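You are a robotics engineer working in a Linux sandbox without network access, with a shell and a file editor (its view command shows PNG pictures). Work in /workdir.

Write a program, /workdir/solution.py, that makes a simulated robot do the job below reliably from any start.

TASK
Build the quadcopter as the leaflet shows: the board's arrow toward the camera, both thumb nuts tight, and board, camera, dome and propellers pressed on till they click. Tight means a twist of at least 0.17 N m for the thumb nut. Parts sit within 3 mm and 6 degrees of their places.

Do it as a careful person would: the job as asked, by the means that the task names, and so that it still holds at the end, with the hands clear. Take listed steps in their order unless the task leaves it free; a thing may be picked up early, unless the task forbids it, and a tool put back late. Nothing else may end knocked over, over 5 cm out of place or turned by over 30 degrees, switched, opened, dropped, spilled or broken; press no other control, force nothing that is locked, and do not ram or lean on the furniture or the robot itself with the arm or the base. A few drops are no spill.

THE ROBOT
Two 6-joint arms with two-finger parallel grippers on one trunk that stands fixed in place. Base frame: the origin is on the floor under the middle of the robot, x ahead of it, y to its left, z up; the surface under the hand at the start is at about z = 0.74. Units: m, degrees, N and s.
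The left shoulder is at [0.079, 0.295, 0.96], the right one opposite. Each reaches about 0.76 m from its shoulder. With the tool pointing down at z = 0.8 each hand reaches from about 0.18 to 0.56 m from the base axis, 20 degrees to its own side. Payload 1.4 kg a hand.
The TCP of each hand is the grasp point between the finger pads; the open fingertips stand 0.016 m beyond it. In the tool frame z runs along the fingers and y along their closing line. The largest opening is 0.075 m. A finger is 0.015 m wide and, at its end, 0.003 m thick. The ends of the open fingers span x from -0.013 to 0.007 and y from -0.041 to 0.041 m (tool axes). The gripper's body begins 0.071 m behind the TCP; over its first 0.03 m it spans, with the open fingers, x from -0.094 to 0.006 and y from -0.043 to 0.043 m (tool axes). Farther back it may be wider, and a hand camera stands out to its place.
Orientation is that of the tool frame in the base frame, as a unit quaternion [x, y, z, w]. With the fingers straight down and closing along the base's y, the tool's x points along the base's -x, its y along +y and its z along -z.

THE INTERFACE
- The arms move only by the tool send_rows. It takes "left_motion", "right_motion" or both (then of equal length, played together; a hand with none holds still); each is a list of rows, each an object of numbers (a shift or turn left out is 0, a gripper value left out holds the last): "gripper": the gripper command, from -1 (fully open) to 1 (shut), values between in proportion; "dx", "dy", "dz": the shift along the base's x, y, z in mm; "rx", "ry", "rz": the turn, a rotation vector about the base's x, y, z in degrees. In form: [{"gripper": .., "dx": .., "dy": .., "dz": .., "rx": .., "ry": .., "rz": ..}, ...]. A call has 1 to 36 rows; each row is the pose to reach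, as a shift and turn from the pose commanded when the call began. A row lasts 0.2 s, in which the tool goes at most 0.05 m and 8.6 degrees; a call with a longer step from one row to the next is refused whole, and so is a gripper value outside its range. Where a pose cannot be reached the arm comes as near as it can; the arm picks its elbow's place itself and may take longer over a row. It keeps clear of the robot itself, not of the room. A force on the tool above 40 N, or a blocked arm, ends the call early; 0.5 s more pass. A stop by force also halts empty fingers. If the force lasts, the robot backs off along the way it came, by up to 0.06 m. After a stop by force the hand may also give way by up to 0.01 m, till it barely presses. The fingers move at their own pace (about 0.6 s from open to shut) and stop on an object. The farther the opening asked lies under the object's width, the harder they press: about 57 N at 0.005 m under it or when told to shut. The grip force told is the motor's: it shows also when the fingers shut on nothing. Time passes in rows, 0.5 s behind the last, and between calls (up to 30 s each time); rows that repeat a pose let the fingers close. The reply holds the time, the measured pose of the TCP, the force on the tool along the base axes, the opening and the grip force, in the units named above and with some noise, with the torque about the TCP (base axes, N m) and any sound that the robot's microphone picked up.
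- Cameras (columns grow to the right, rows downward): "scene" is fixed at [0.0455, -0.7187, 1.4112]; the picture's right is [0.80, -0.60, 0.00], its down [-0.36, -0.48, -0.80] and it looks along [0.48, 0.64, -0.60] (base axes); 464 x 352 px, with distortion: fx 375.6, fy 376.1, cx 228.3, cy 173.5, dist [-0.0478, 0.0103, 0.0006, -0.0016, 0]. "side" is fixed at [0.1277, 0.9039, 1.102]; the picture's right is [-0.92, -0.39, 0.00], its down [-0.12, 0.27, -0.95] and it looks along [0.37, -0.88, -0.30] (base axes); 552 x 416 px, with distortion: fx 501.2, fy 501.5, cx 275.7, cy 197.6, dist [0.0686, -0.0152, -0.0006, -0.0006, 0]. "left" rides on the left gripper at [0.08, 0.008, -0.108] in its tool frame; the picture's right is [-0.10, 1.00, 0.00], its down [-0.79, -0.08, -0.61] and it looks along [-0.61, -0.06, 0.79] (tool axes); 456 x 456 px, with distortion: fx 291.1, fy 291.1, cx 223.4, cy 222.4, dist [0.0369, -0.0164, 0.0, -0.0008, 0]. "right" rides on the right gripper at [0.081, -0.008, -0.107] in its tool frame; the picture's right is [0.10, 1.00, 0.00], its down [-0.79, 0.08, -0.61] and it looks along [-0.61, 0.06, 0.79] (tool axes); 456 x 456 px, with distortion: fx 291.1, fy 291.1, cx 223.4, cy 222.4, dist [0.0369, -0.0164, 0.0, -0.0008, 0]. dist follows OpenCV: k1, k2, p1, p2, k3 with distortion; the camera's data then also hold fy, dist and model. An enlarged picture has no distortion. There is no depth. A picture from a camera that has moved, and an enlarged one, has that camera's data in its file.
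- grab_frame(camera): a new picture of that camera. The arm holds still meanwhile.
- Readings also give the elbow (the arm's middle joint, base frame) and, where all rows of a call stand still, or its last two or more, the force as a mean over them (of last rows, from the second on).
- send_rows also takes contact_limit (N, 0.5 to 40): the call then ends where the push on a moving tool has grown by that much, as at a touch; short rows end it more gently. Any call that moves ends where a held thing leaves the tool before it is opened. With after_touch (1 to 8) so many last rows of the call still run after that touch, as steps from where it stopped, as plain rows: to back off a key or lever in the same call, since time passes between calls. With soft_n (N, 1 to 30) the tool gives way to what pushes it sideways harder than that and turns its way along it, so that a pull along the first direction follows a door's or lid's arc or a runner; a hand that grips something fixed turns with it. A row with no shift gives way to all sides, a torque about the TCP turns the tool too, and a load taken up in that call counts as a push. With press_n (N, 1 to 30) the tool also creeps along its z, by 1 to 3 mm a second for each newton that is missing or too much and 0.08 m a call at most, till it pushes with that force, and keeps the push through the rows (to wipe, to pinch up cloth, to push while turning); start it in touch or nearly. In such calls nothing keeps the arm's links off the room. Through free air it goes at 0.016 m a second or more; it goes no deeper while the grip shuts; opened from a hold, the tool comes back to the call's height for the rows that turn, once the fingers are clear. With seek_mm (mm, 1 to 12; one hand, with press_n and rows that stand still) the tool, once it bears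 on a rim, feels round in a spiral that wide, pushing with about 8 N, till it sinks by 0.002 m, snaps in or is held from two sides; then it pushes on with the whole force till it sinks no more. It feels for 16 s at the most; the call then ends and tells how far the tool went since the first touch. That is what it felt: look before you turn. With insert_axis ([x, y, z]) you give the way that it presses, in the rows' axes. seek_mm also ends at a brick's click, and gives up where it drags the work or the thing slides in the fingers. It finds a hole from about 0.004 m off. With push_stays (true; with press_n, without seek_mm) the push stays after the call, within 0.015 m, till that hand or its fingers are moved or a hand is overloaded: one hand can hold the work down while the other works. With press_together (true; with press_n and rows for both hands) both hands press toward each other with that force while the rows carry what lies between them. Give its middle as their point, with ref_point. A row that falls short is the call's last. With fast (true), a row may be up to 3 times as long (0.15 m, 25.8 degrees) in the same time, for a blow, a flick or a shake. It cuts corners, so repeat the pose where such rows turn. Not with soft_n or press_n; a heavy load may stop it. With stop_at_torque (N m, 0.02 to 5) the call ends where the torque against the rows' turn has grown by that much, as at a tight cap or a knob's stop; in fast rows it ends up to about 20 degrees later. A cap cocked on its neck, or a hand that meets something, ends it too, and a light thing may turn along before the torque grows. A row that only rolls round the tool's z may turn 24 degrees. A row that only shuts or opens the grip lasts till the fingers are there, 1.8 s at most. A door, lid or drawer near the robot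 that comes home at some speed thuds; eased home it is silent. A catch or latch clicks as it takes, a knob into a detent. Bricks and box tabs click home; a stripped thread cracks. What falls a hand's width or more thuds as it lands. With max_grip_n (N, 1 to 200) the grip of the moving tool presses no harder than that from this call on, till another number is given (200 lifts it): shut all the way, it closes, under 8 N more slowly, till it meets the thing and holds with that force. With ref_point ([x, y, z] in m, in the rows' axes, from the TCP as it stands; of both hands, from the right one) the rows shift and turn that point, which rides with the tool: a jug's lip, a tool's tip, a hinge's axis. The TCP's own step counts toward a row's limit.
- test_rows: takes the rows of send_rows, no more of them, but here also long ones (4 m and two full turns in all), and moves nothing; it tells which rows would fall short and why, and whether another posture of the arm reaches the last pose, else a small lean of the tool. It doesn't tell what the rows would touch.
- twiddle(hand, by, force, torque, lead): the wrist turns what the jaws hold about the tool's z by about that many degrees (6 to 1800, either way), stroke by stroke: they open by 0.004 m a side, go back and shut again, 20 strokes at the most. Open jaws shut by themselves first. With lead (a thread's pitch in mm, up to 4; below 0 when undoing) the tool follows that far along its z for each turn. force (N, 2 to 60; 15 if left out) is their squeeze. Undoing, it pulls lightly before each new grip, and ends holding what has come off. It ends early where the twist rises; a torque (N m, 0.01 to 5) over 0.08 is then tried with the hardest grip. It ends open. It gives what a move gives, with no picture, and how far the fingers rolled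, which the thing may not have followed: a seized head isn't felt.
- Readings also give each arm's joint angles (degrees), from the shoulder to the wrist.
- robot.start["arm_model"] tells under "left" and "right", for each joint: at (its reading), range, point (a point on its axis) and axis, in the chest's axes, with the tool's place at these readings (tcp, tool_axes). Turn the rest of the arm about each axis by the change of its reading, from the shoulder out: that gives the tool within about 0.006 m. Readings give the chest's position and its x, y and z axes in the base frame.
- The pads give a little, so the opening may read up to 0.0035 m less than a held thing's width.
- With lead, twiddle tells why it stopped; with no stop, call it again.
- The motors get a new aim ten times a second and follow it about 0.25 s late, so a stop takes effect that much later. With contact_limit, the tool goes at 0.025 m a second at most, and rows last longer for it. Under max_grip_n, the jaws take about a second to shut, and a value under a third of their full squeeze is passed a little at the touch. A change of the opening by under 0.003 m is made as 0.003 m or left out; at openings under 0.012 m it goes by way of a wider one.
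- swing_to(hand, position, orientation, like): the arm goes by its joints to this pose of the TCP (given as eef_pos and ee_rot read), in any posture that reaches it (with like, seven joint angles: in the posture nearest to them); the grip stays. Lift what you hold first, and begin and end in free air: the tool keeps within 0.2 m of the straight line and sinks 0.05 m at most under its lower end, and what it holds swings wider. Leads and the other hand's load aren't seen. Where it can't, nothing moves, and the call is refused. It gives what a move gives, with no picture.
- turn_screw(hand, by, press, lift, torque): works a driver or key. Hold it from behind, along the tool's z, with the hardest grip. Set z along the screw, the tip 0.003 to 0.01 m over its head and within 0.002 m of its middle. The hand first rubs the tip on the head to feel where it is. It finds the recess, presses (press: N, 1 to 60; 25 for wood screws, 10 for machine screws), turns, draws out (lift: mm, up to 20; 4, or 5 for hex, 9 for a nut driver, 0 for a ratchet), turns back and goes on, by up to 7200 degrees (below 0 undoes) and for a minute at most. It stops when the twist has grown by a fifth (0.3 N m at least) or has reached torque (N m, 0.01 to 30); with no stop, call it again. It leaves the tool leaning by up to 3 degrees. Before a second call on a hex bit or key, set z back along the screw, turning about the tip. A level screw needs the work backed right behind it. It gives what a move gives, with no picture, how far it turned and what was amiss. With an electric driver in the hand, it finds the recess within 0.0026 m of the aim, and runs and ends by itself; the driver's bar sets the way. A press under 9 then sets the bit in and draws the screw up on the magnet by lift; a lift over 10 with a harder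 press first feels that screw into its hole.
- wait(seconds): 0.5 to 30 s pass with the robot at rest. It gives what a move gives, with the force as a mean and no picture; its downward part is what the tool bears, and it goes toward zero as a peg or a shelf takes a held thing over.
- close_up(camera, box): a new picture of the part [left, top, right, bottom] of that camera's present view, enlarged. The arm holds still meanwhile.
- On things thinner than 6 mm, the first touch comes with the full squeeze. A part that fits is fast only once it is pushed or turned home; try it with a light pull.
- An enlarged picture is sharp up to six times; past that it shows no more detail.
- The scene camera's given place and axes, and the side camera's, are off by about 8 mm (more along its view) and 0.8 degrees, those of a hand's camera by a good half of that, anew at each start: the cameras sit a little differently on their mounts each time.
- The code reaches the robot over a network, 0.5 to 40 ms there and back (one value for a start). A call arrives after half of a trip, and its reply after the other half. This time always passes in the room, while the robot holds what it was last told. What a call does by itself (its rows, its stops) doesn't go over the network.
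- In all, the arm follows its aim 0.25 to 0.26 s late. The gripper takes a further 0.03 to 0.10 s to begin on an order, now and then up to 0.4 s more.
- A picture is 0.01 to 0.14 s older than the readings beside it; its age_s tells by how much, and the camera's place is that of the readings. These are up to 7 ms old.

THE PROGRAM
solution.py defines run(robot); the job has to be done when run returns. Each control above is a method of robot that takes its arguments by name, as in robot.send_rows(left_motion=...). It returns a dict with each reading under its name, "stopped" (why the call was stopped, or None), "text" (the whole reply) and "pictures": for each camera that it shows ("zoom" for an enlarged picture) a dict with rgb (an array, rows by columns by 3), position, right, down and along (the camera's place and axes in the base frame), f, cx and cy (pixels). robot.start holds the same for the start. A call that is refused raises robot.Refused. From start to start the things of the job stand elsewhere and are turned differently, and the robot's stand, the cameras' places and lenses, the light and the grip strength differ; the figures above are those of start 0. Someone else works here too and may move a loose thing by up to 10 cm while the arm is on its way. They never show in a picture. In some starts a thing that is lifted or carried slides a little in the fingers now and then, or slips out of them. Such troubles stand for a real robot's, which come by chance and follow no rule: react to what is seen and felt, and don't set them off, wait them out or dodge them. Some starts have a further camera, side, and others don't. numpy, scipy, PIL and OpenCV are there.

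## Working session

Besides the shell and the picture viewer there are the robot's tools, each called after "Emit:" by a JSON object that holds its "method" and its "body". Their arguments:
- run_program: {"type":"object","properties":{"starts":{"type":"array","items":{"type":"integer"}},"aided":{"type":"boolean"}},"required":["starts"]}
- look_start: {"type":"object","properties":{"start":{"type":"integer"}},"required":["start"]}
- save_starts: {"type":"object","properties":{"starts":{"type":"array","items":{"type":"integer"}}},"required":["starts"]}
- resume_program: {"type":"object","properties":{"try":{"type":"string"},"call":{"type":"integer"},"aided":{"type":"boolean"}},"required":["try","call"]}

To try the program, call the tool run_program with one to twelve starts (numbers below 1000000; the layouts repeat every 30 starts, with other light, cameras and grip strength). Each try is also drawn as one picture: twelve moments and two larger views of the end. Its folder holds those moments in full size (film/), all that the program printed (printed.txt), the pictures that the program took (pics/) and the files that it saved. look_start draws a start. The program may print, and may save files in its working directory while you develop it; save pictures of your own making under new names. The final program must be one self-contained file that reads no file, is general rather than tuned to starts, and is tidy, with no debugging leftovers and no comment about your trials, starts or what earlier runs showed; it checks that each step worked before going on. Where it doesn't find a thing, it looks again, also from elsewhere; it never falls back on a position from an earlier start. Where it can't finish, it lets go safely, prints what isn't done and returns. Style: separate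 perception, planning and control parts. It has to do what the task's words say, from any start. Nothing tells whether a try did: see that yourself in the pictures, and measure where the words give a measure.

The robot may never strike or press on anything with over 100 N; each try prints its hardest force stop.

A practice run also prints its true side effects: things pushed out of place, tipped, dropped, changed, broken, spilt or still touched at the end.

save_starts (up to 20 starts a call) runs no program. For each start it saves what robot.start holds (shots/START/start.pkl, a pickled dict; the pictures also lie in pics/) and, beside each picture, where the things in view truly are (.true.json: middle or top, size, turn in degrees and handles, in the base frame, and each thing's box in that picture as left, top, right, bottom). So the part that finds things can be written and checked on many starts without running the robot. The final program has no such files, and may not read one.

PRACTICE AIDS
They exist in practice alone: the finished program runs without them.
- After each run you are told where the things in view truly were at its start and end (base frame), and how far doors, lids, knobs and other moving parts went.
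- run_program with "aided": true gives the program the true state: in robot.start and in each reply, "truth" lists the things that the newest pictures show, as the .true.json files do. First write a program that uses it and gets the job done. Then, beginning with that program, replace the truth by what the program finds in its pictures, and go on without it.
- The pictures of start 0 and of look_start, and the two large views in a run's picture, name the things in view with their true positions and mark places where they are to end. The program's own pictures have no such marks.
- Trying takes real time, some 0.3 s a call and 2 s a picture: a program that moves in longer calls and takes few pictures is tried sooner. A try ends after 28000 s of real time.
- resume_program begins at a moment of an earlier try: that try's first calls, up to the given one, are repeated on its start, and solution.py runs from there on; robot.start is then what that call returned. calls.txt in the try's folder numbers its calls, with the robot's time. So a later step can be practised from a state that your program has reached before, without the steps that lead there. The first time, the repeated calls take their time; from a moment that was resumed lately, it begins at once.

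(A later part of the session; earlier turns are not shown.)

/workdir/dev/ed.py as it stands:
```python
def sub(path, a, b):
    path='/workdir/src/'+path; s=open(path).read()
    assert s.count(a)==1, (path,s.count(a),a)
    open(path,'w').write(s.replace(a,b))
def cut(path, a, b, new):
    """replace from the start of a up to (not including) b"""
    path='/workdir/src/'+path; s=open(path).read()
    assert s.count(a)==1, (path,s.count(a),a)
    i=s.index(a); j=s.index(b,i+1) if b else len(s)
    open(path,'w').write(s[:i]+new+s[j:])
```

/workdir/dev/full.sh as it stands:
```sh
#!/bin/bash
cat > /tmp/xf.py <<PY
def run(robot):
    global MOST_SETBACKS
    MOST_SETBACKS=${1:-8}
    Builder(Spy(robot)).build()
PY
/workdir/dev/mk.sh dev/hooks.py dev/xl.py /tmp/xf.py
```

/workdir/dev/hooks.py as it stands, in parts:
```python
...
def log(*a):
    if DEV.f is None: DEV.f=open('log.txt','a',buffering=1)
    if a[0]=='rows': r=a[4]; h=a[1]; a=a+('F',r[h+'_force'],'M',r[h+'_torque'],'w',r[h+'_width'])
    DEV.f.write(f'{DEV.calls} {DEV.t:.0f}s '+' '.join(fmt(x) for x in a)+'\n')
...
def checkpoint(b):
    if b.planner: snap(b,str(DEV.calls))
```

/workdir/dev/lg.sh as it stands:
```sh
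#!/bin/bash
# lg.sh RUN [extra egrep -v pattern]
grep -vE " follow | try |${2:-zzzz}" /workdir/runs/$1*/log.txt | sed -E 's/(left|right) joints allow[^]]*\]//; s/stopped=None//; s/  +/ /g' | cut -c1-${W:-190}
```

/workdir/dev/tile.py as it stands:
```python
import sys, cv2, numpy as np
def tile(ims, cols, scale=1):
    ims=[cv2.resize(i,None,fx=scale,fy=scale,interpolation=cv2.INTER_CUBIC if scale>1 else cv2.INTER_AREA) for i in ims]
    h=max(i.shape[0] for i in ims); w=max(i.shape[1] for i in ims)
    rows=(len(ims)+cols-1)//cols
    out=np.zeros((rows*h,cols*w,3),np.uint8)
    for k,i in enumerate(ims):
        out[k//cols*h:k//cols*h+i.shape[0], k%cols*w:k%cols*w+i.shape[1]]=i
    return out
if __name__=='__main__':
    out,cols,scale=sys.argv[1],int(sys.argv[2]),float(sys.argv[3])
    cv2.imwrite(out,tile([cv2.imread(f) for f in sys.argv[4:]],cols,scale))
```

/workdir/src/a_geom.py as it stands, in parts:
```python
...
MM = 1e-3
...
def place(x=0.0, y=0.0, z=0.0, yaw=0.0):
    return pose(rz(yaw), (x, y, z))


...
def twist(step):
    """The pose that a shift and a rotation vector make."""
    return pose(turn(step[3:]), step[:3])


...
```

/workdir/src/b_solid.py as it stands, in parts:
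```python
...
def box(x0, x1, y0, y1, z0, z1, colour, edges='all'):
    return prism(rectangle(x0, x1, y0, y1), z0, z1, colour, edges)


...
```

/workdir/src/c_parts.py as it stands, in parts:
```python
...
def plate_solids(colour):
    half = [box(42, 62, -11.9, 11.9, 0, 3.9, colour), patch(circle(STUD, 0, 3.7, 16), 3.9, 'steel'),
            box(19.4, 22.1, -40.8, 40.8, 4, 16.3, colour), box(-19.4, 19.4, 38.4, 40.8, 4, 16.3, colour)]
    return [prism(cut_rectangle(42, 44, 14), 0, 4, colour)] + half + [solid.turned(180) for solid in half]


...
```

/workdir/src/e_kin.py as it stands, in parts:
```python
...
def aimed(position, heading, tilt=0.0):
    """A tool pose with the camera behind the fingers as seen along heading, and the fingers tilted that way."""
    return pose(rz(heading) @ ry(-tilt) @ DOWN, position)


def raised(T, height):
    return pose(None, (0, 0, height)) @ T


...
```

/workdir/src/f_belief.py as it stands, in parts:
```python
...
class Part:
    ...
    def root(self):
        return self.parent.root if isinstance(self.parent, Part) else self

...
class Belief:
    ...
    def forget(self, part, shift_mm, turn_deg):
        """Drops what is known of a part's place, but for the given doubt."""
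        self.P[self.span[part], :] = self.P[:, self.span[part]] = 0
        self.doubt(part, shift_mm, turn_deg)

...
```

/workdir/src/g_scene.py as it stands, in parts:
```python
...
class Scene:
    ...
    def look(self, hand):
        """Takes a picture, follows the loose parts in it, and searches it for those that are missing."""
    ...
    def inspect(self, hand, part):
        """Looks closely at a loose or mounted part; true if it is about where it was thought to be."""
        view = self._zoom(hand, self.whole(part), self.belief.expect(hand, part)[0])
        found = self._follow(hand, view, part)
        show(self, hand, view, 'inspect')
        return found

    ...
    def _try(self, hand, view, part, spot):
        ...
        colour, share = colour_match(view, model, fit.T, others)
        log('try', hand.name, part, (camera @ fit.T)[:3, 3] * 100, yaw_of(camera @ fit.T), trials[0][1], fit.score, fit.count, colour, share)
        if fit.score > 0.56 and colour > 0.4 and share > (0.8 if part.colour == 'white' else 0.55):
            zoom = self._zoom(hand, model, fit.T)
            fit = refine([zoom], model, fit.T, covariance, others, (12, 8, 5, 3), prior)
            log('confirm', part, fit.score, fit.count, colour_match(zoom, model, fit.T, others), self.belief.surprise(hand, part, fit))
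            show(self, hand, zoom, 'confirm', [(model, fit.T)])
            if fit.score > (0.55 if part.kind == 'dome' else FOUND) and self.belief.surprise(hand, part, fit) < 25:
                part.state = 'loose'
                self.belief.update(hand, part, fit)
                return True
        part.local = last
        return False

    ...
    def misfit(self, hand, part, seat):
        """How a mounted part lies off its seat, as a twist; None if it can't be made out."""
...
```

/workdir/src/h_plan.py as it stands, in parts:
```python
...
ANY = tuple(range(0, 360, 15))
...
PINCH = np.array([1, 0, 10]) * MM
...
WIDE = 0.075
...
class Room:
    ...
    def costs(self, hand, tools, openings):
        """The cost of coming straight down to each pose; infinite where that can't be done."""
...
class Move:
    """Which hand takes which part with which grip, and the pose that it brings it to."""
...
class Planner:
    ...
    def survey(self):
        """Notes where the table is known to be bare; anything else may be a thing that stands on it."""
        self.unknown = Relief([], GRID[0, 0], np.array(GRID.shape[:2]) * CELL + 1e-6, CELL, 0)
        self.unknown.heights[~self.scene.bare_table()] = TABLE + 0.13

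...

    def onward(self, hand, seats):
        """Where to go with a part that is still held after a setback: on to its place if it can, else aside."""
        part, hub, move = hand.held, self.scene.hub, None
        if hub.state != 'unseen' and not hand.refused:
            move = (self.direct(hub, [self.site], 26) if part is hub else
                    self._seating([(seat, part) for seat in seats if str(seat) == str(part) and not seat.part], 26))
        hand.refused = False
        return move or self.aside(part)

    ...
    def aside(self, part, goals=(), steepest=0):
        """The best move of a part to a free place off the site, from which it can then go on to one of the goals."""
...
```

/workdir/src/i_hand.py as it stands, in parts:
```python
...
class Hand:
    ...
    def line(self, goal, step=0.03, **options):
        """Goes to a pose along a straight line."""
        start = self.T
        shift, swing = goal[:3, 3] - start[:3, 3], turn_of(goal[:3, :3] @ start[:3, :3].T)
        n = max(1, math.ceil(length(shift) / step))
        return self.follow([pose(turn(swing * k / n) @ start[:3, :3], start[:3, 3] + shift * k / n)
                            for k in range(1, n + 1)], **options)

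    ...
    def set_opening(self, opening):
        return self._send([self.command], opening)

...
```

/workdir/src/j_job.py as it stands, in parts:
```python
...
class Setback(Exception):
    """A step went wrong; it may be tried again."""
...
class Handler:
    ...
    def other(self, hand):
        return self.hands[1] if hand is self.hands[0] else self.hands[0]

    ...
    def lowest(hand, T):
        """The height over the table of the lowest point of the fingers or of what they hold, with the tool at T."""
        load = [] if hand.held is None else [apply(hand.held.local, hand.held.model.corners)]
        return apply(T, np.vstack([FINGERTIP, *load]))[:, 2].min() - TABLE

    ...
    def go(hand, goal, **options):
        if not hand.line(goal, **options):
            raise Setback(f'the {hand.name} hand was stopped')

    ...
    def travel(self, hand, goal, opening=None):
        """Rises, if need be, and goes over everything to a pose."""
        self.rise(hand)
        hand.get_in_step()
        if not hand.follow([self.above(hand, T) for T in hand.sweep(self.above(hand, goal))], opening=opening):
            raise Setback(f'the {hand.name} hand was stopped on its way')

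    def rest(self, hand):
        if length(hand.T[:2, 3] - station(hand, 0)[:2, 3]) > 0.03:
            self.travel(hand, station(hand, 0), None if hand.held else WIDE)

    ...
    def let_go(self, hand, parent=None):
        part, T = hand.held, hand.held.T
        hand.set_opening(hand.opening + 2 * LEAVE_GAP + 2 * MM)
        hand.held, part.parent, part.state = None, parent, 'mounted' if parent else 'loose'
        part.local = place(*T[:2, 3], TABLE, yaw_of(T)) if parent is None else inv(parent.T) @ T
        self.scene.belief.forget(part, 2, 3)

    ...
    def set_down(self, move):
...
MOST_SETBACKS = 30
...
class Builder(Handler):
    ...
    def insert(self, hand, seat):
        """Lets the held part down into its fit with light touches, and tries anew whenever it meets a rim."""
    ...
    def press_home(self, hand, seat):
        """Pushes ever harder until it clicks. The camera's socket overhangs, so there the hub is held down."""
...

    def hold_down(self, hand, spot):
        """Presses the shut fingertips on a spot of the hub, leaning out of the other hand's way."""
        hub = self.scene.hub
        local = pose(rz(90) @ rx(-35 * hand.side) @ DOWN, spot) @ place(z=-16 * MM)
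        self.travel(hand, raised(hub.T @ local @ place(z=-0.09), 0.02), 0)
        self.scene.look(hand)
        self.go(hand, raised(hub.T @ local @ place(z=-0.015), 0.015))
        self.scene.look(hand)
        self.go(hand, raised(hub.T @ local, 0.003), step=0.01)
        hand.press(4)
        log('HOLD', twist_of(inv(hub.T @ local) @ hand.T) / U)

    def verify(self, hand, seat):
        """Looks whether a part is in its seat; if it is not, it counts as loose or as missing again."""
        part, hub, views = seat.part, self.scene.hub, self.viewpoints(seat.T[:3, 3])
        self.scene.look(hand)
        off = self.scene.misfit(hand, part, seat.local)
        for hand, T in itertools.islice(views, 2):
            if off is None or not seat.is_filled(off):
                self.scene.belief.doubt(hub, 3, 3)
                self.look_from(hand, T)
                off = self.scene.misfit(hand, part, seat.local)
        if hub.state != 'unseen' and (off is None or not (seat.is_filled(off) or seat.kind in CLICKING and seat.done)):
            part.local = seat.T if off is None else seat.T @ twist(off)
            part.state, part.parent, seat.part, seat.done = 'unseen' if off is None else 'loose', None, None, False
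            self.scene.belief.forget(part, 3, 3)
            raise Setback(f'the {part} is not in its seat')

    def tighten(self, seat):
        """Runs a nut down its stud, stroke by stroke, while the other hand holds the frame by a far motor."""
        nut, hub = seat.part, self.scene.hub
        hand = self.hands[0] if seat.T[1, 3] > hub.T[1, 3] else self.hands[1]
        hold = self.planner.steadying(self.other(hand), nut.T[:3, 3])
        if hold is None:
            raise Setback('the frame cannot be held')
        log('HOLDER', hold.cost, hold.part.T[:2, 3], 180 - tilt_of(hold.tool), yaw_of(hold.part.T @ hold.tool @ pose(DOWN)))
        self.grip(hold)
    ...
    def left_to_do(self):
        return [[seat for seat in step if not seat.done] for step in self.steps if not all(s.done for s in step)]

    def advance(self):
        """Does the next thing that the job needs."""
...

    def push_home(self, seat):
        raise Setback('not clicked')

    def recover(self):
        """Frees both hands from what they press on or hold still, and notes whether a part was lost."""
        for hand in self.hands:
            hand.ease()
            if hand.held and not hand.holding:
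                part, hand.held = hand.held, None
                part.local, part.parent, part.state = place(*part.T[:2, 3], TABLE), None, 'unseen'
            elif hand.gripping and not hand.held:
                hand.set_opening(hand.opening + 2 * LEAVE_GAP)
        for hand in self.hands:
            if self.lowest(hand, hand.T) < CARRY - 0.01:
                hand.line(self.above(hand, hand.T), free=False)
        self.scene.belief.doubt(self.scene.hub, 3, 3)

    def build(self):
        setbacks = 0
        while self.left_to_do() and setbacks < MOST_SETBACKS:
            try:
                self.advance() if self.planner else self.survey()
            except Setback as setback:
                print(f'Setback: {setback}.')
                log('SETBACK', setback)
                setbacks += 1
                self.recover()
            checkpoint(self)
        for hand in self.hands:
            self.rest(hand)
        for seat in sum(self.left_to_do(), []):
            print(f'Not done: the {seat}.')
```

```bash
cd /workdir && python3 - <<'EOF'
import sys; sys.path.insert(0,'/workdir/dev')
from ed import *
cut('j_job.py',"    def push_home(self, seat):","    def recover","")
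sub('j_job.py',"    def hold_down(self, hand, spot):",'''    def push_home(self, seat):
        """Pushes on a part that lies in its seat without having clicked, this time with the shut fingertips."""
        part, move = seat.part, self.planner.pushing(seat.part)
        if move is None:
            raise Setback(f'the {part} cannot be pushed')
        hand = move.hand
        self.rest(self.other(hand))
        self.travel(hand, part.T @ move.tool, 0)
        for height in (0.02, 0.003):
            self.scene.look(hand)
            if part.root.state == 'unseen' or not self.scene.inspect(hand, part.root):
                raise Setback(f'the {part} is not where it was')
            self.go(hand, raised(part.T @ move.tool, height), step=0.012)
        hand.clicked = False
        self.press_home(hand, seat)
        self.go(hand, raised(hand.T, 0.035), free=False)
        hand.set_opening(WIDE)
        self.scene.look(hand)
        off = self.scene.misfit(hand, part, seat.local)
        if not hand.clicked and (off is None or off[2] > seat.rest / 2):
            self.unseat(seat, off)
        seat.done, part.local = True, seat.local

    def unseat(self, seat, off):
        """Gives up a part that lies off its seat by a twist, or is not seen there, so that it is fetched anew."""
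        part = seat.part
        part.local = seat.T if off is None else seat.T @ twist(off)
        part.state, part.parent, seat.part, seat.done = 'unseen' if off is None else 'loose', None, None, False
        self.scene.belief.forget(part, 3, 3)
        raise Setback(f'the {part} is not home in its seat')

    def hold_down(self, hand, spot):''')
cut('j_job.py',"            part.local = seat.T if off is None else seat.T @ twist(off)\n            part.state","    def tighten","            self.unseat(seat, off)\n\n")
sub('h_plan.py',"    def onward(self, hand, seats):",'''    def pushing(self, part):
        """The best way to set the shut fingertips on top of a part; or None."""
        top = (0, 0, part.model.corners[:, 2].max())
        tools = np.array([aimed(top, heading) @ place(-PINCH[0], 0, -16 * MM) for heading in ANY])
        room = self.room(part)
        moves = [Move(cost, hand, part, tool, 0, part.T) for hand in self.scene.hands
                 for cost, tool in zip(room.costs(hand, part.T @ tools, 0), tools) if np.isfinite(cost)]
        return min(moves, key=lambda move: move.cost, default=None)

    def onward(self, hand, seats):''')
sub('g_scene.py',"                part.state = 'loose'\n","                part.state, part.sought = 'loose', False\n")
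cut('j_job.py',"    def build(self):",None,'''    def put_away(self, hand):
        """Lays down what a hand still holds, on a free place or else gently on what is below it."""
        try:
            move = self.planner.aside(hand.held)
            if move:
                self.set_down(move)
        except Setback:
            self.recover()
        if hand.held:
            hand.line(raised(hand.T, -self.lowest(hand, hand.T) - 0.003), free=False, contact_limit=8)
            self.let_go(hand)

    def build(self):
        setbacks = 0
        while self.left_to_do() and setbacks < MOST_SETBACKS:
            try:
                self.advance() if self.planner else self.survey()
            except Setback as setback:
                print(f'Setback: {setback}.')
                log('SETBACK', setback)
                setbacks += 1
                self.recover()
            checkpoint(self)
        for hand in self.hands:
            if hand.held:
                self.put_away(hand)
            self.rest(hand)
        for seat in sum(self.left_to_do(), []):
            print(f'Not done: the {seat}.')
''')
sub('c_parts.py',"box(19.4, 22.1, -40.8, 40.8, 4, 16.3, colour), box(-19.4, 19.4, 38.4, 40.8, 4, 16.3, colour)]","box(19.4, 22.1, -40.8, 40.8, 4, 16.3, colour), box(-19.4, 19.4, 38.4, 40.8, 4, 16.3, colour)]")
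EOF
dev/full.sh 8
```

```text
(no output)
```

Emit:
{"method": "run_program", "body": {"starts": [31,33,34,35,38,40,41,42]}}

```text
start 31: the program ran to its end; ended at 994 s after 607 calls; force stops 0; side effects: none; picture: runs/031_start31/film.png
truly, at the start (base frame, m): quadcopter hub middle [0.455, -0.007, 0.773], turned -76.0 degrees; motor arm middle [0.413, -0.27, 0.765], turned -89.0 degrees; rotor guard middle [0.568, -0.235, 0.754], turned -81.0 degrees; motor arm middle [0.277, 0.347, 0.765], turned -48.0 degrees; rotor guard middle [0.522, 0.197, 0.754], turned 154.0 degrees; motor arm middle [0.399, 0.174, 0.765], turned 110.0 degrees; rotor guard middle [0.576, 0.336, 0.754], turned 97.0 degrees; motor arm middle [0.343, -0.421, 0.765], turned 6.0 degrees; rotor guard middle [0.597, -0.371, 0.754], turned -84.0 degrees; top plate middle [0.44, -0.15, 0.748], turned 0.0 degrees; flight battery middle [0.605, -0.102, 0.755], turned -87.0 degrees; kit propeller middle [0.312, -0.329, 0.748], turned -23.0 degrees; kit propeller middle [0.399, 0.308, 0.748], turned 9.0 degrees; kit propeller middle [0.416, 0.381, 0.748], turned 6.0 degrees; kit propeller middle [0.311, -0.216, 0.748], turned 124.0 degrees; control board middle [0.314, 0.063, 0.745], turned 84.0 degrees
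truly, at the end (base frame, m): quadcopter hub middle [0.401, -0.011, 0.773], turned -90.0 degrees; motor arm middle [0.341, -0.071, 0.766], turned -136.0 degrees; rotor guard middle [0.568, -0.235, 0.754], turned -81.0 degrees; motor arm middle [0.341, 0.049, 0.766], turned 134.0 degrees; rotor guard middle [0.522, 0.197, 0.754], turned 154.0 degrees; motor arm middle [0.461, 0.049, 0.766], turned 45.0 degrees; rotor guard middle [0.576, 0.336, 0.754], turned 97.0 degrees; motor arm middle [0.343, -0.421, 0.765], turned 6.0 degrees; rotor guard middle [0.597, -0.371, 0.754], turned -84.0 degrees; top plate middle [0.494, -0.348, 0.748], turned -120.0 degrees; flight battery middle [0.605, -0.102, 0.755], turned -87.0 degrees; kit propeller middle [0.312, -0.329, 0.748], turned -24.0 degrees; kit propeller middle [0.399, 0.308, 0.748], turned 9.0 degrees; kit propeller middle [0.416, 0.381, 0.748], turned 6.0 degrees; kit propeller middle [0.311, -0.216, 0.748], turned 124.0 degrees; control board middle [0.401, -0.011, 0.756], turned -91.0 degrees
Setback: the white arm is not to be found.
Setback: the right hand was stopped.
Setback: the right hand was stopped.
Setback: the white arm is not to be found.
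Setback: the white arm is not to be found.
Setback: the white arm is not to be found.
Setback: the white arm is not to be found.
Setback: the white arm is not to be found.
Not done: the white arm.
Not done: the black plate.
Not done: the purple nut.
Not done: the purple nut.
Not done: the yellow guard.
Not done: the yellow guard.
Not done: the yellow guard.
Not done: the yellow guard.
Not done: the blue prop.
Not done: the orange prop.
Not done: the blue prop.
Not done: the orange prop.
Not done: the teal battery.
Not done: the white dome.

start 33: the program ran to its end; ended at 1524 s after 1297 calls; force stops 0; side effects: none; picture: runs/031_start33/film.png
truly, at the start (base frame, m): quadcopter hub middle [0.482, 0.038, 0.773], turned -95.0 degrees; motor arm middle [0.373, -0.203, 0.765], turned 152.0 degrees; rotor guard middle [0.66, -0.21, 0.754], turned -93.0 degrees; motor arm middle [0.401, 0.291, 0.765], turned 92.0 degrees; rotor guard middle [0.579, 0.253, 0.754], turned 64.0 degrees; motor arm middle [0.47, 0.287, 0.765], turned 90.0 degrees; rotor guard middle [0.617, 0.398, 0.754], turned 84.0 degrees; motor arm middle [0.476, -0.225, 0.765], turned -78.0 degrees; rotor guard middle [0.62, -0.355, 0.754], turned 42.0 degrees; top plate middle [0.49, -0.1, 0.748], turned 0.0 degrees; flight battery middle [0.444, 0.192, 0.755], turned -78.0 degrees; kit propeller middle [0.341, -0.346, 0.748], turned -38.0 degrees; kit propeller middle [0.446, 0.414, 0.748], turned 17.0 degrees; kit propeller middle [0.336, 0.266, 0.748], turned 83.0 degrees; kit propeller middle [0.474, -0.367, 0.748], turned 8.0 degrees; control board middle [0.364, 0.012, 0.745], turned 148.0 degrees
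truly, at the end (base frame, m): quadcopter hub middle [0.359, -0.002, 0.773], turned -94.0 degrees; motor arm middle [0.303, 0.062, 0.765], turned 130.0 degrees; rotor guard middle [0.446, -0.097, 0.778], turned -46.0 degrees; motor arm middle [0.296, -0.059, 0.766], turned -136.0 degrees; rotor guard middle [0.455, 0.084, 0.778], turned 42.0 degrees; motor arm middle [0.422, 0.054, 0.766], turned 43.0 degrees; rotor guard middle [0.275, 0.096, 0.778], turned 130.0 degrees; motor arm middle [0.416, -0.065, 0.766], turned -47.0 degrees; rotor guard middle [0.263, -0.09, 0.778], turned -136.0 degrees; top plate middle [0.358, -0.002, 0.772], turned -94.0 degrees; flight battery middle [0.357, -0.001, 0.783], turned -94.0 degrees; kit propeller middle [0.272, -0.082, 0.791], turned -137.0 degrees; kit propeller middle [0.282, 0.087, 0.791], turned -49.0 degrees; kit propeller middle [0.446, 0.077, 0.791], turned 41.0 degrees; kit propeller middle [0.438, -0.089, 0.791], turned -46.0 degrees; control board middle [0.359, -0.002, 0.756], turned -94.0 degrees
Setback: the blue prop is not where it was.
Setback: the right hand was stopped.
Setback: the teal battery does not go in.
Setback: the teal battery does not go in.
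Setback: the teal battery does not go in.

start 34: the program ran to its end; ended at 182 s after 147 calls; force stops 0; side effects: none; picture: runs/031_start34/film.png
truly, at the start (base frame, m): quadcopter hub middle [0.484, 0.092, 0.773], turned -91.0 degrees; motor arm middle [0.356, -0.156, 0.765], turned -66.0 degrees; rotor guard middle [0.626, -0.115, 0.754], turned -83.0 degrees; motor arm middle [0.366, 0.393, 0.765], turned 95.0 degrees; rotor guard middle [0.616, 0.289, 0.754], turned 7.0 degrees; motor arm middle [0.485, 0.35, 0.765], turned 91.0 degrees; rotor guard middle [0.589, 0.429, 0.754], turned 87.0 degrees; motor arm middle [0.461, -0.166, 0.765], turned -89.0 degrees; rotor guard middle [0.683, -0.257, 0.754], turned -97.0 degrees; top plate middle [0.49, -0.05, 0.748], turned 0.0 degrees; flight battery middle [0.498, 0.224, 0.755], turned 27.0 degrees; kit propeller middle [0.333, -0.282, 0.748], turned 122.0 degrees; kit propeller middle [0.365, 0.258, 0.748], turned -89.0 degrees; kit propeller middle [0.465, 0.474, 0.748], turned -6.0 degrees; kit propeller middle [0.529, -0.234, 0.748], turned 116.0 degrees; control board middle [0.424, 0.252, 0.745], turned -78.0 degrees
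truly, at the end (base frame, m): quadcopter hub middle [0.362, 0.038, 0.773], turned -90.0 degrees; motor arm middle [0.356, -0.156, 0.765], turned -66.0 degrees; rotor guard middle [0.626, -0.115, 0.754], turned -83.0 degrees; motor arm middle [0.366, 0.393, 0.765], turned 95.0 degrees; rotor guard middle [0.616, 0.289, 0.754], turned 7.0 degrees; motor arm middle [0.485, 0.35, 0.765], turned 91.0 degrees; rotor guard middle [0.589, 0.429, 0.754], turned 87.0 degrees; motor arm middle [0.464, -0.167, 0.765], turned -150.0 degrees; rotor guard middle [0.683, -0.257, 0.754], turned -97.0 degrees; top plate middle [0.554, 0.056, 0.748], turned 60.0 degrees; flight battery middle [0.498, 0.224, 0.755], turned 27.0 degrees; kit propeller middle [0.333, -0.282, 0.748], turned 122.0 degrees; kit propeller middle [0.365, 0.258, 0.748], turned -89.0 degrees; kit propeller middle [0.465, 0.474, 0.748], turned -6.0 degrees; kit propeller middle [0.529, -0.234, 0.748], turned 116.0 degrees; control board middle [0.424, 0.252, 0.745], turned -78.0 degrees
Setback: no way is found to go on with the red camera.
Setback: no way is found to go on with the red camera.
Setback: no way is found to go on with the red camera.
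Setback: no way is found to go on with the red camera.
Setback: no way is found to go on with the red camera.
Setback: no way is found to go on with the red camera.
Setback: no way is found to go on with the red camera.
Setback: no way is found to go on with the red camera.
Not done: the red camera.
Not done: the green board.
Not done: the white arm.
Not done: the white arm.
Not done: the red arm.
Not done: the red arm.
Not done: the black plate.
Not done: the purple nut.
Not done: the purple nut.
Not done: the yellow guard.
Not done: the yellow guard.
Not done: the yellow guard.
Not done: the yellow guard.
Not done: the blue prop.
Not done: the orange prop.
Not done: the blue prop.
Not done: the orange prop.
Not done: the teal battery.
Not done: the white dome.

start 35: the program ran to its end; ended at 1568 s after 1239 calls; force stops 0; side effects: none; picture: runs/031_start35/film.png
truly, at the start (base frame, m): quadcopter hub middle [0.45, -0.015, 0.773], turned -90.0 degrees; motor arm middle [0.314, -0.292, 0.765], turned -125.0 degrees; rotor guard middle [0.539, -0.169, 0.754], turned -147.0 degrees; motor arm middle [0.293, 0.314, 0.765], turned -8.0 degrees; rotor guard middle [0.59, 0.215, 0.754], turned 85.0 degrees; motor arm middle [0.375, 0.138, 0.765], turned -61.0 degrees; rotor guard middle [0.546, 0.347, 0.754], turned 77.0 degrees; motor arm middle [0.418, -0.284, 0.765], turned -97.0 degrees; rotor guard middle [0.576, -0.386, 0.754], turned -92.0 degrees; top plate middle [0.295, 0.001, 0.748], turned 9.0 degrees; flight battery middle [0.577, 0.084, 0.755], turned -49.0 degrees; kit propeller middle [0.534, -0.288, 0.748], turned 10.0 degrees; kit propeller middle [0.423, 0.352, 0.748], turned -73.0 degrees; kit propeller middle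 [0.302, 0.378, 0.748], turned -169.0 degrees; kit propeller middle [0.308, -0.163, 0.748], turned 179.0 degrees; control board middle [0.255, 0.216, 0.745], turned 9.0 degrees
truly, at the end (base frame, m): quadcopter hub middle [0.353, 0.024, 0.773], turned -96.0 degrees; motor arm middle [0.286, -0.028, 0.766], turned -143.0 degrees; rotor guard middle [0.436, -0.075, 0.778], turned -51.0 degrees; motor arm middle [0.299, 0.09, 0.766], turned 130.0 degrees; rotor guard middle [0.271, 0.124, 0.778], turned 130.0 degrees; motor arm middle [0.418, 0.078, 0.766], turned 41.0 degrees; rotor guard middle [0.452, 0.107, 0.778], turned 40.0 degrees; motor arm middle [0.407, -0.041, 0.766], turned -50.0 degrees; rotor guard middle [0.251, -0.056, 0.778], turned -143.0 degrees; top plate middle [0.354, 0.024, 0.772], turned -96.0 degrees; flight battery middle [0.353, 0.024, 0.783], turned -96.0 degrees; kit propeller middle [0.26, -0.048, 0.791], turned 36.0 degrees; kit propeller middle [0.278, 0.115, 0.791], turned -50.0 degrees; kit propeller middle [0.443, 0.1, 0.791], turned -140.0 degrees; kit propeller middle [0.428, -0.066, 0.791], turned 131.0 degrees; control board middle [0.353, 0.024, 0.756], turned -96.0 degrees
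Setback: the white arm is not to be found.
Setback: the orange prop does not go in.
Setback: the teal battery does not go in.

start 38: the program ran to its end; ended at 952 s after 607 calls; force stops 0; side effects: none; picture: runs/031_start38/film.png
truly, at the start (base frame, m): quadcopter hub middle [0.49, 0.254, 0.773], turned -99.0 degrees; motor arm middle [0.293, 0.083, 0.765], turned 84.0 degrees; rotor guard middle [0.585, 0.008, 0.754], turned -90.0 degrees; motor arm middle [0.336, 0.21, 0.765], turned -173.0 degrees; rotor guard middle [0.555, 0.47, 0.754], turned 96.0 degrees; motor arm middle [0.416, 0.542, 0.765], turned -102.0 degrees; rotor guard middle [0.57, 0.591, 0.754], turned 85.0 degrees; motor arm middle [0.443, -0.041, 0.765], turned 76.0 degrees; rotor guard middle [0.604, -0.121, 0.754], turned 5.0 degrees; top plate middle [0.457, 0.098, 0.748], turned 2.0 degrees; flight battery middle [0.612, 0.202, 0.755], turned -2.0 degrees; kit propeller middle [0.327, -0.101, 0.748], turned 177.0 degrees; kit propeller middle [0.338, 0.411, 0.748], turned -24.0 degrees; kit propeller middle [0.388, 0.634, 0.748], turned -6.0 degrees; kit propeller middle [0.484, -0.147, 0.748], turned 27.0 degrees; control board middle [0.424, 0.399, 0.745], turned -6.0 degrees
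truly, at the end (base frame, m): quadcopter hub middle [0.365, 0.017, 0.773], turned -90.0 degrees; motor arm middle [0.305, 0.077, 0.766], turned 136.0 degrees; rotor guard middle [0.585, 0.008, 0.754], turned -90.0 degrees; motor arm middle [0.336, 0.21, 0.765], turned -173.0 degrees; rotor guard middle [0.555, 0.47, 0.754], turned 96.0 degrees; motor arm middle [0.416, 0.542, 0.765], turned -102.0 degrees; rotor guard middle [0.57, 0.591, 0.754], turned 85.0 degrees; motor arm middle [0.424, 0.077, 0.766], turned 45.0 degrees; rotor guard middle [0.604, -0.121, 0.754], turned 5.0 degrees; top plate middle [0.342, 0.318, 0.748], turned 150.0 degrees; flight battery middle [0.612, 0.202, 0.755], turned -2.0 degrees; kit propeller middle [0.481, 0.218, 0.748], turned -179.0 degrees; kit propeller middle [0.338, 0.411, 0.748], turned -24.0 degrees; kit propeller middle [0.388, 0.634, 0.748], turned -6.0 degrees; kit propeller middle [0.484, -0.147, 0.748], turned 27.0 degrees; control board middle [0.365, 0.017, 0.756], turned -90.0 degrees
Setback: the white arm is not to be found.
Setback: the white arm is not to be found.
Setback: the white arm is not to be found.
Setback: the white arm is not to be found.
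Setback: the white arm is not to be found.
Setback: the white arm is not to be found.
Setback: the white arm is not to be found.
Setback: the white arm is not to be found.
Not done: the white arm.
Not done: the red arm.
Not done: the black plate.
Not done: the purple nut.
Not done: the purple nut.
Not done: the yellow guard.
Not done: the yellow guard.
Not done: the yellow guard.
Not done: the yellow guard.
Not done: the blue prop.
Not done: the orange prop.
Not done: the blue prop.
Not done: the orange prop.
Not done: the teal battery.
Not done: the white dome.

start 40: the program ran to its end; ended at 1369 s after 1130 calls; force stops 0; side effects: none; picture: runs/031_start40/film.png
truly, at the start (base frame, m): quadcopter hub middle [0.45, -0.015, 0.773], turned -90.0 degrees; motor arm middle [0.388, -0.265, 0.765], turned -90.0 degrees; rotor guard middle [0.513, -0.261, 0.754], turned -94.0 degrees; motor arm middle [0.286, 0.252, 0.765], turned -28.0 degrees; rotor guard middle [0.576, 0.17, 0.754], turned 110.0 degrees; motor arm middle [0.425, 0.237, 0.765], turned 90.0 degrees; rotor guard middle [0.572, 0.343, 0.754], turned -92.0 degrees; motor arm middle [0.414, -0.388, 0.765], turned 1.0 degrees; rotor guard middle [0.572, -0.381, 0.754], turned -87.0 degrees; top plate middle [0.455, -0.15, 0.748], turned 1.0 degrees; flight battery middle [0.614, 0.028, 0.755], turned -80.0 degrees; kit propeller middle [0.594, -0.118, 0.748], turned 74.0 degrees; kit propeller middle [0.27, 0.023, 0.748], turned -177.0 degrees; kit propeller middle [0.393, 0.33, 0.748], turned 10.0 degrees; kit propeller middle [0.272, -0.275, 0.748], turned -118.0 degrees; control board middle [0.284, -0.183, 0.745], turned 144.0 degrees
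truly, at the end (base frame, m): quadcopter hub middle [0.36, -0.016, 0.773], turned -92.0 degrees; motor arm middle [0.303, 0.047, 0.766], turned 131.0 degrees; rotor guard middle [0.268, -0.107, 0.778], turned -134.0 degrees; motor arm middle [0.299, -0.075, 0.766], turned -134.0 degrees; rotor guard middle [0.455, 0.071, 0.778], turned 42.0 degrees; motor arm middle [0.422, 0.041, 0.766], turned 42.0 degrees; rotor guard middle [0.274, 0.08, 0.778], turned 131.0 degrees; motor arm middle [0.419, -0.077, 0.766], turned -45.0 degrees; rotor guard middle [0.45, -0.108, 0.778], turned -45.0 degrees; top plate middle [0.359, -0.015, 0.772], turned -92.0 degrees; flight battery middle [0.359, -0.016, 0.783], turned -92.0 degrees; kit propeller middle [0.276, -0.099, 0.791], turned 44.0 degrees; kit propeller middle [0.281, 0.071, 0.791], turned 132.0 degrees; kit propeller middle [0.447, 0.063, 0.791], turned 41.0 degrees; kit propeller middle [0.442, -0.1, 0.791], turned 135.0 degrees; control board middle [0.36, -0.016, 0.756], turned -92.0 degrees
Setback: the purple nut does not go in.
Setback: the orange prop does not lie as planned.
Setback: the right hand was stopped.

start 41: the program ran to its end; ended at 1337 s after 1117 calls; force stops 0; side effects: none; picture: runs/031_start41/film.png
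truly, at the start (base frame, m): quadcopter hub middle [0.467, -0.115, 0.773], turned -90.0 degrees; motor arm middle [0.269, -0.342, 0.765], turned -40.0 degrees; rotor guard middle [0.543, -0.354, 0.754], turned -87.0 degrees; motor arm middle [0.39, 0.107, 0.765], turned -179.0 degrees; rotor guard middle [0.577, 0.102, 0.754], turned -156.0 degrees; motor arm middle [0.266, 0.141, 0.765], turned 55.0 degrees; rotor guard middle [0.573, 0.24, 0.754], turned 97.0 degrees; motor arm middle [0.429, -0.377, 0.765], turned -77.0 degrees; rotor guard middle [0.553, -0.475, 0.754], turned -94.0 degrees; top plate middle [0.44, -0.25, 0.748], turned 0.0 degrees; flight battery middle [0.272, -0.215, 0.755], turned 159.0 degrees; kit propeller middle [0.311, -0.437, 0.748], turned -14.0 degrees; kit propeller middle [0.361, 0.002, 0.748], turned 166.0 degrees; kit propeller middle [0.472, 0.077, 0.748], turned -90.0 degrees; kit propeller middle [0.411, -0.503, 0.748], turned 7.0 degrees; control board middle [0.385, 0.226, 0.745], turned 156.0 degrees
truly, at the end (base frame, m): quadcopter hub middle [0.35, 0.018, 0.773], turned -97.0 degrees; motor arm middle [0.283, -0.035, 0.766], turned -141.0 degrees; rotor guard middle [0.248, -0.062, 0.778], turned -142.0 degrees; motor arm middle [0.296, 0.084, 0.766], turned 130.0 degrees; rotor guard middle [0.268, 0.118, 0.778], turned 130.0 degrees; motor arm middle [0.416, 0.071, 0.766], turned 40.0 degrees; rotor guard middle [0.45, 0.1, 0.778], turned 40.0 degrees; motor arm middle [0.403, -0.048, 0.766], turned -49.0 degrees; rotor guard middle [0.432, -0.083, 0.778], turned -50.0 degrees; top plate middle [0.35, 0.017, 0.772], turned -97.0 degrees; flight battery middle [0.349, 0.017, 0.783], turned 83.0 degrees; kit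 propeller middle [0.258, -0.055, 0.791], turned 39.0 degrees; kit propeller middle [0.275, 0.109, 0.791], turned 131.0 degrees; kit propeller middle [0.441, 0.092, 0.791], turned 40.0 degrees; kit propeller middle [0.424, -0.073, 0.791], turned -49.0 degrees; control board middle [0.35, 0.018, 0.756], turned -97.0 degrees
Setback: the yellow guard is not where it was.

start 42: the program ran to its end; ended at 1461 s after 1157 calls; force stops 0; side effects: none; picture: runs/031_start42/film.png
truly, at the start (base frame, m): quadcopter hub middle [0.5, 0.035, 0.773], turned -90.0 degrees; motor arm middle [0.321, -0.16, 0.765], turned -117.0 degrees; rotor guard middle [0.609, -0.171, 0.754], turned -92.0 degrees; motor arm middle [0.458, 0.304, 0.765], turned -71.0 degrees; rotor guard middle [0.607, 0.203, 0.754], turned 105.0 degrees; motor arm middle [0.353, 0.409, 0.765], turned 9.0 degrees; rotor guard middle [0.579, 0.341, 0.754], turned 105.0 degrees; motor arm middle [0.437, -0.257, 0.765], turned 137.0 degrees; rotor guard middle [0.652, -0.346, 0.754], turned 141.0 degrees; top plate middle [0.465, -0.096, 0.748], turned -1.0 degrees; flight battery middle [0.288, 0.029, 0.755], turned -153.0 degrees; kit propeller middle [0.356, -0.023, 0.748], turned -90.0 degrees; kit propeller middle [0.458, 0.189, 0.748], turned -138.0 degrees; kit propeller middle [0.321, 0.309, 0.748], turned 60.0 degrees; kit propeller middle [0.437, -0.35, 0.748], turned 8.0 degrees; control board middle [0.37, 0.096, 0.745], turned -137.0 degrees
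truly, at the end (base frame, m): quadcopter hub middle [0.358, 0.02, 0.773], turned -92.0 degrees; motor arm middle [0.297, -0.038, 0.766], turned -135.0 degrees; rotor guard middle [0.449, -0.072, 0.778], turned -45.0 degrees; motor arm middle [0.301, 0.082, 0.766], turned 132.0 degrees; rotor guard middle [0.27, 0.115, 0.778], turned 133.0 degrees; motor arm middle [0.42, 0.079, 0.766], turned 44.0 degrees; rotor guard middle [0.452, 0.109, 0.778], turned 43.0 degrees; motor arm middle [0.417, -0.041, 0.766], turned -45.0 degrees; rotor guard middle [0.265, -0.07, 0.778], turned -135.0 degrees; top plate middle [0.359, 0.02, 0.772], turned 88.0 degrees; flight battery middle [0.359, 0.02, 0.783], turned -92.0 degrees; kit propeller middle [0.274, -0.061, 0.791], turned -136.0 degrees; kit propeller middle [0.279, 0.107, 0.791], turned 134.0 degrees; kit propeller middle [0.444, 0.101, 0.791], turned 43.0 degrees; kit propeller middle [0.44, -0.064, 0.791], turned -44.0 degrees; control board middle [0.358, 0.02, 0.756], turned -92.0 degrees
```

```bash
cd /workdir; for s in 31 38 35; do echo == $s; grep -E "try .* white arm|confirm white arm|LOST" runs/031_start$s/log.txt | awk '$1<200' | cut -c1-120 | head -14; done; grep -h -B1 -A1 "stopped=[^N]" runs/031_start*/log.txt | grep "stopped=[^N]" | cut -c1-260
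```

```text
== 31
10 7s try left white arm [86.86 -4.19 74.06] -150.06 0.30 0.50 43.20 0.76 0.96
10 7s try left white arm [45.   -5.36 73.97] 107.50 0.31 0.26 97.40 0.44 0.84
10 7s try left white arm [58.74  1.87 73.99] 113.33 0.31 0.39 37.80 0.87 0.56
10 7s try left white arm [ 53.61 -17.59  74.  ] 37.98 0.45 0.53 54.60 0.54 0.53
10 7s try left white arm [56.61 31.54 73.92] -31.41 0.39 0.41 144.20 0.66 0.84
20 17s try left white arm [38.81 21.37 74.01] 110.08 0.60 0.80 100.00 0.92 1.00
21 17s confirm white arm 0.82 444.40 (0.97 0.99) 1.11
21 17s try left white arm [29.93 33.2  74.  ] -46.62 0.62 0.84 61.40 0.24 0.33
33 32s try left white arm [32.96 63.89 73.97] 1.59 0.31 0.27 122.00 0.49 1.00
33 32s try left white arm [64.05 51.38 74.01] -118.66 0.35 0.46 11.60 0.19 0.22
38 38s try left white arm [70.71 11.79 74.  ] 25.19 0.29 0.38 45.60 0.82 0.53
38 38s try left white arm [49.39 63.91 74.02] -72.45 0.30 0.49 26.20 0.60 0.30
38 38s try left white arm [51.4  22.13 73.98] 53.19 0.42 0.45 97.00 0.45 0.56
38 38s try left white arm [65.31 20.1  74.02] 86.29 0.31 0.30 90.40 0.86 0.93
== 38
10 8s try left white arm [72.06 16.36 74.01] -54.49 0.28 0.46 62.80 0.79 0.70
10 8s try left white arm [44.34 -1.18 74.02] 75.30 0.68 0.74 116.00 0.93 0.85
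11 8s confirm white arm 0.79 460.00 (0.97 0.86) 0.69
11 8s try left white arm [55.98 -9.65 74.02] 178.30 0.38 0.50 81.00 0.52 0.89
20 19s try left white arm [67.87 35.39 73.99] 95.10 0.34 0.41 47.20 0.73 0.62
27 32s try left white arm [39.56 51.18 73.99] -102.47 0.61 0.70 65.40 0.92 0.71
27 32s try left white arm [52.43 56.58 74.  ] -104.54 0.35 0.54 56.00 0.52 0.78
34 38s try left white arm [61.9  71.48 74.  ] -74.68 0.34 0.31 35.40 0.66 0.40
34 38s try left white arm [88.83 33.45 74.02] 39.16 0.32 0.49 34.00 0.73 0.69
49 63s try right white arm [ 70.15 -77.21  74.05] 136.30 0.30 0.50 5.80 0.71 0.23
52 68s try left white arm [84.56 18.56 74.  ] -177.34 0.29 0.42 53.20 0.74 1.00
52 68s try left white arm [86.53 55.25 74.01] -169.25 0.32 0.42 57.40 0.72 1.00
55 76s try right white arm [75.11  4.48 74.02] -73.79 0.29 0.18 24.40 0.79 0.30
58 83s try left white arm [ 88.86 -17.72  74.02] -89.33 0.34 0.38 52.60 0.72 1.00
== 35
10 7s try left white arm [83.73 -7.96 74.02] 57.72 0.28 0.50 39.40 0.71 0.74
10 7s try left white arm [56.66 20.24 74.01] -163.78 0.31 0.43 93.60 0.45 1.00
10 7s try left white arm [53.03 32.06 73.92] -110.15 0.37 0.43 117.20 0.44 0.77
10 7s try left white arm [ 51.77 -12.79  73.99] 5.37 0.40 0.51 68.60 0.43 0.63
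10 7s try left white arm [38.78 11.53 73.98] -63.45 0.76 0.73 58.20 0.95 0.24
18 20s try left white arm [ 40.07 -23.58  74.  ] 62.25 0.37 0.39 56.80 0.75 0.72
18 20s try left white arm [37.08 11.41 74.01] -76.26 0.29 0.33 109.60 0.67 1.00
18 20s try left white arm [ 60.87 -10.91  74.01] -92.34 0.33 0.32 57.80 0.82 1.00
18 20s try left white arm [ 27.1  -13.99  74.  ] 60.05 0.34 0.41 50.40 0.73 0.47
18 20s try left white arm [38.72 24.65 74.  ] -148.04 0.29 0.28 102.00 0.84 1.00
18 20s try left white arm [38.02  2.65 74.  ] -156.73 0.31 0.32 100.20 0.49 0.99
25 31s try left white arm [38.55 11.03 74.  ] 118.84 0.59 0.74 58.40 0.84 0.67
25 31s try left white arm [ 62.06 -12.89  74.01] 150.63 0.33 0.20 20.80 0.88 0.43
25 31s try left white arm [47.01  4.2  73.99] 60.26 0.30 0.34 60.80 0.58 0.63
156 282s rows right 3 {} stopped=stopped in row 3 (right hand): the held thing left the tool; the commanded pose is now the measured one  right joints allow a turn about the tool's z of=[110.0, -130.0] stopped in row 3 (right hand)=the held thing left the tool
331 525s rows right 3 {} stopped=stopped in row 3 (right hand): the held thing left the tool; the commanded pose is now the measured one  right joints allow a turn about the tool's z of=[170.0, -70.0] stopped in row 3 (right hand)=the held thing left the tool;
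996 1234s rows right 2 {} stopped=stopped in row 2 (right hand): the held thing left the tool; the commanded pose is now the measured one  right joints allow a turn about the tool's z of=[40.0, -200.0] stopped in row 2 (right hand)=the held thing left the tool
1047 1269s rows right 2 {} stopped=stopped in row 2 (right hand): the held thing left the tool; the commanded pose is now the measured one  right joints allow a turn about the tool's z of=[120.0, -120.0] stopped in row 2 (right hand)=the held thing left the to
```

```bash
cd /workdir && grep -E "try right white arm \[3[0-9]\.[0-9]+ +-4|try right white arm \[ 3[0-9]\.[0-9]+ +-4" runs/031_start31/log.txt | head -12 | cut -c1-120; echo; grep -E "try left white arm \[ ?(3[5-9]|4[0-5])\.[0-9]+ +5[0-9]" runs/031_start38/log.txt | head -12| cut -c1-120;  ls runs/031_start31/o00*look.jpg | tr '\n' ' ' | sed 's/runs\/031_start31\///g'; cat runs/031_start31/pics/$(ls runs/031_start31/pics | grep right.json | head -1)
```

```text
53 64s try right white arm [ 37.16 -41.03  73.98] 124.02 0.45 0.53 95.80 0.69 1.00
122 222s try right white arm [ 37.21 -41.06  74.  ] 5.82 0.72 0.81 109.00 0.94 0.55
128 237s try right white arm [ 37.19 -41.06  73.99] -117.19 0.44 0.53 89.60 0.91 0.95
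335 528s try right white arm [ 37.22 -41.02  74.  ] 5.80 0.55 0.81 143.60 0.95 0.65
337 533s try right white arm [ 37.13 -41.01  73.99] 5.89 0.47 0.82 188.80 0.96 0.61
461 703s try right white arm [ 37.13 -40.99  74.  ] -173.78 0.44 0.53 94.40 0.86 1.00
487 762s try right white arm [ 34.76 -43.39  74.  ] -7.94 0.28 0.26 87.60 0.51 0.34
487 762s try right white arm [ 37.14 -40.99  74.  ] 5.48 0.70 0.80 109.20 0.92 0.55
493 775s try right white arm [ 37.11 -41.    74.  ] 123.94 0.43 0.52 96.80 0.67 1.00
531 845s try right white arm [ 37.14 -41.02  73.99] -120.70 0.46 0.51 89.40 0.91 0.94
571 916s try right white arm [ 37.12 -41.03  74.  ] 125.93 0.45 0.52 97.80 0.69 1.00
607 994s try right white arm [ 37.12 -40.98  73.99] -175.71 0.45 0.54 94.80 0.88 1.00

27 32s try left white arm [39.56 51.18 73.99] -102.47 0.61 0.70 65.40 0.92 0.71
96 165s try left white arm [39.52 51.24 74.  ] -91.81 0.45 0.77 32.60 0.94 0.38
102 178s try left white arm [39.51 51.22 73.99] -100.94 0.65 0.71 63.20 0.92 0.68
129 224s try left white arm [39.47 51.31 74.  ] -105.16 0.69 0.79 11.00 0.97 0.39
154 256s try left white arm [39.68 51.23 74.  ] -162.13 0.57 0.81 62.40 0.81 0.54
293 441s try left white arm [39.68 51.28 73.99] -101.51 0.60 0.80 157.80 0.85 0.69
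333 489s try left white arm [39.68 51.26 74.  ] -101.91 0.63 0.81 92.00 0.85 0.69
393 560s try left white arm [39.66 51.3  74.  ] -117.48 0.46 0.79 35.60 0.96 0.42
399 573s try left white arm [39.65 51.32 74.  ] -97.42 0.63 0.71 63.40 0.94 0.68
431 631s try left white arm [39.63 51.28 74.  ] -101.99 0.63 0.71 61.20 0.92 0.67
457 676s try left white arm [39.65 51.32 74.  ] -93.89 0.47 0.80 37.60 0.96 0.38
463 690s try left white arm [39.63 51.33 74.  ] -101.06 0.66 0.72 60.40 0.90 0.66
o0017_look.jpg o0028_look.jpg o0030_look.jpg o0036_look.jpg o0038_look.jpg o0046_look.jpg o0049_look.jpg o0051_look.jpg o0054_look.jpg o0056_look.jpg o0059_look.jpg o0062_look.jpg o0066_look.jpg o0070_look.jpg o0073_look.jpg o0076_look.jpg o0079_look.jpg o0082_look.jpg o0085_look.jpg o0088_look.jpg o0091_look.jpg o0094_look.jpg o0097_look.jpg o0099_look.jpg {"position": [0.2951, -0.1995, 1.068], "right": [-0.0962, 0.9953, 0.004], "down": [0.7873, 0.0737, 0.6121], "along": [0.6089, 0.062, -0.7908], "f": 291.1, "cx": 223.4, "cy": 222.4, "fy": 291.1, "dist": [0.0369, -0.0164, 0.0, -0.0008, 0], "model": "radial", "age_s": 0.03}
```

```bash
cd /workdir && sed -n 12,40p dev/lib.py | cut -c1-200; cat dev/t9.py | cut -c1-200; W=150 dev/lg.sh 031_start34 " rows | held |TURN|moved|take error|gripped|confirm" | head -20
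```

```text
        for q,s in zip(view.pixels(apply(T,o.points)),o.signed):
            x,y=((q+.5)*scale-.5).round().astype(int); im[y:y+1+(scale>1.4),x:x+1+(scale>1.4)]=(0,255,0) if s else (255,0,255)
    return im[::-1,::-1].copy() if flip else im
exec(open('/workdir/dev/hooks.py').read())
DEV.f=sys.stdout; DEV.show=False
def topview(b,extra=()):
    sc=b.scene; s=900; im=np.full((int(.76*s),int(1.4*s),3),60,np.uint8)
    px=lambda p:np.c_[(.7-p[...,1])*s,(.86-p[...,0])*s].round().astype(np.int32)
    if b.planner is not None:
        for q in px(GRID[b.planner.unknown.heights<TABLE]): cv2.rectangle(im,tuple(q-2),tuple(q+2),(170,170,170),-1)
    items=[(p.model,p.T) for p in sc.parts if p.state!='unseen']+list(extra); hs=[]
    for m,T in items:
        for h,f in zip(m.hulls(apply(T,m.corners)),m.features): hs.append((h[:,2].max(),px(h),np.clip(np.linalg.solve(TO_FEATURE,f)[::-1]*235,0,255)))
    for z,q,c in sorted(hs,key=lambda x:x[0]): cv2.fillConvexPoly(im,cv2.convexHull(q),tuple(map(float,c)))
    return im
from lib import *
b=unsnap('../runs/014_start0/snap_camera_over.pkl',None); sc=b.scene; P=b.planner
cam=sc.those(kind='camera')[0]; cam.state='mounted'; cam.parent=sc.hub; cam.local=place(0,-57.3*MM,DECK*MM)
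part=sc.those(kind='board')[0]; g=P.grips['board']; room=P.room(part); goal=sc.hub.T@place(0,0,DECK*MM)
cl=gripper_cloud(goal@g.tools,g.widths+2*LEAVE_GAP)
for k in range(len(g.tools)):
    c=cl[k][:,2]-room.margins[0].under(cl[k]); i=np.argmin(c)
    print(g.tilts[k],round(yaw_of(g.tools[k]@pose(DOWN))),c[i]/MM,apply(inv(sc.hub.T),cl[k][i])/MM,[round(float(h.gauge.margin(goal@g.tools[k]))) for h in b.hands])
6 6s calibrate left 0.92 [-5.06 -3.15 0.42 -0.01 -0.08 0.23] [155. 154. 130.]
39 45s calibrate right 0.93 [ 5.71 -3.21 -2.72 0.16 0.13 -0.16] [161. 150. 121.]
52 62s SNAP 52
52 62s MOVE purple nut left 1.27 tilt 0.00 [30.35 9.01] [41. 32.] 0.00 aside
71 84s SNAP 71
71 84s MOVE white dome right 0.72 tilt 0.00 [35.93 4.75] [ 41. -26.] 0.00 aside
90 108s SNAP 90
90 108s MOVE grey hub left 1.34 tilt 16.00 [47.73 9.6 ] [35.5 4. ] -90.00 aside
109 127s SNAP 109
109 127s MOVE black plate left 5.63 tilt 24.00 [48.41 -4.66] [55. 6.] 60.00 aside
127 145s SNAP 127
127 145s MOVE white arm right 1.14 tilt 0.00 [ 45.72 -19.5 ] [ 43. -18.] -150.00 aside
146 171s SNAP 146
146 171s SETBACK no way is found to go on with the red camera
146 171s SNAP 146
146 171s SETBACK no way is found to go on with the red camera
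146 171s SNAP 146
146 171s SETBACK no way is found to go on with the red camera
146 171s SNAP 146
146 171s SETBACK no way is found to go on with the red camera
```

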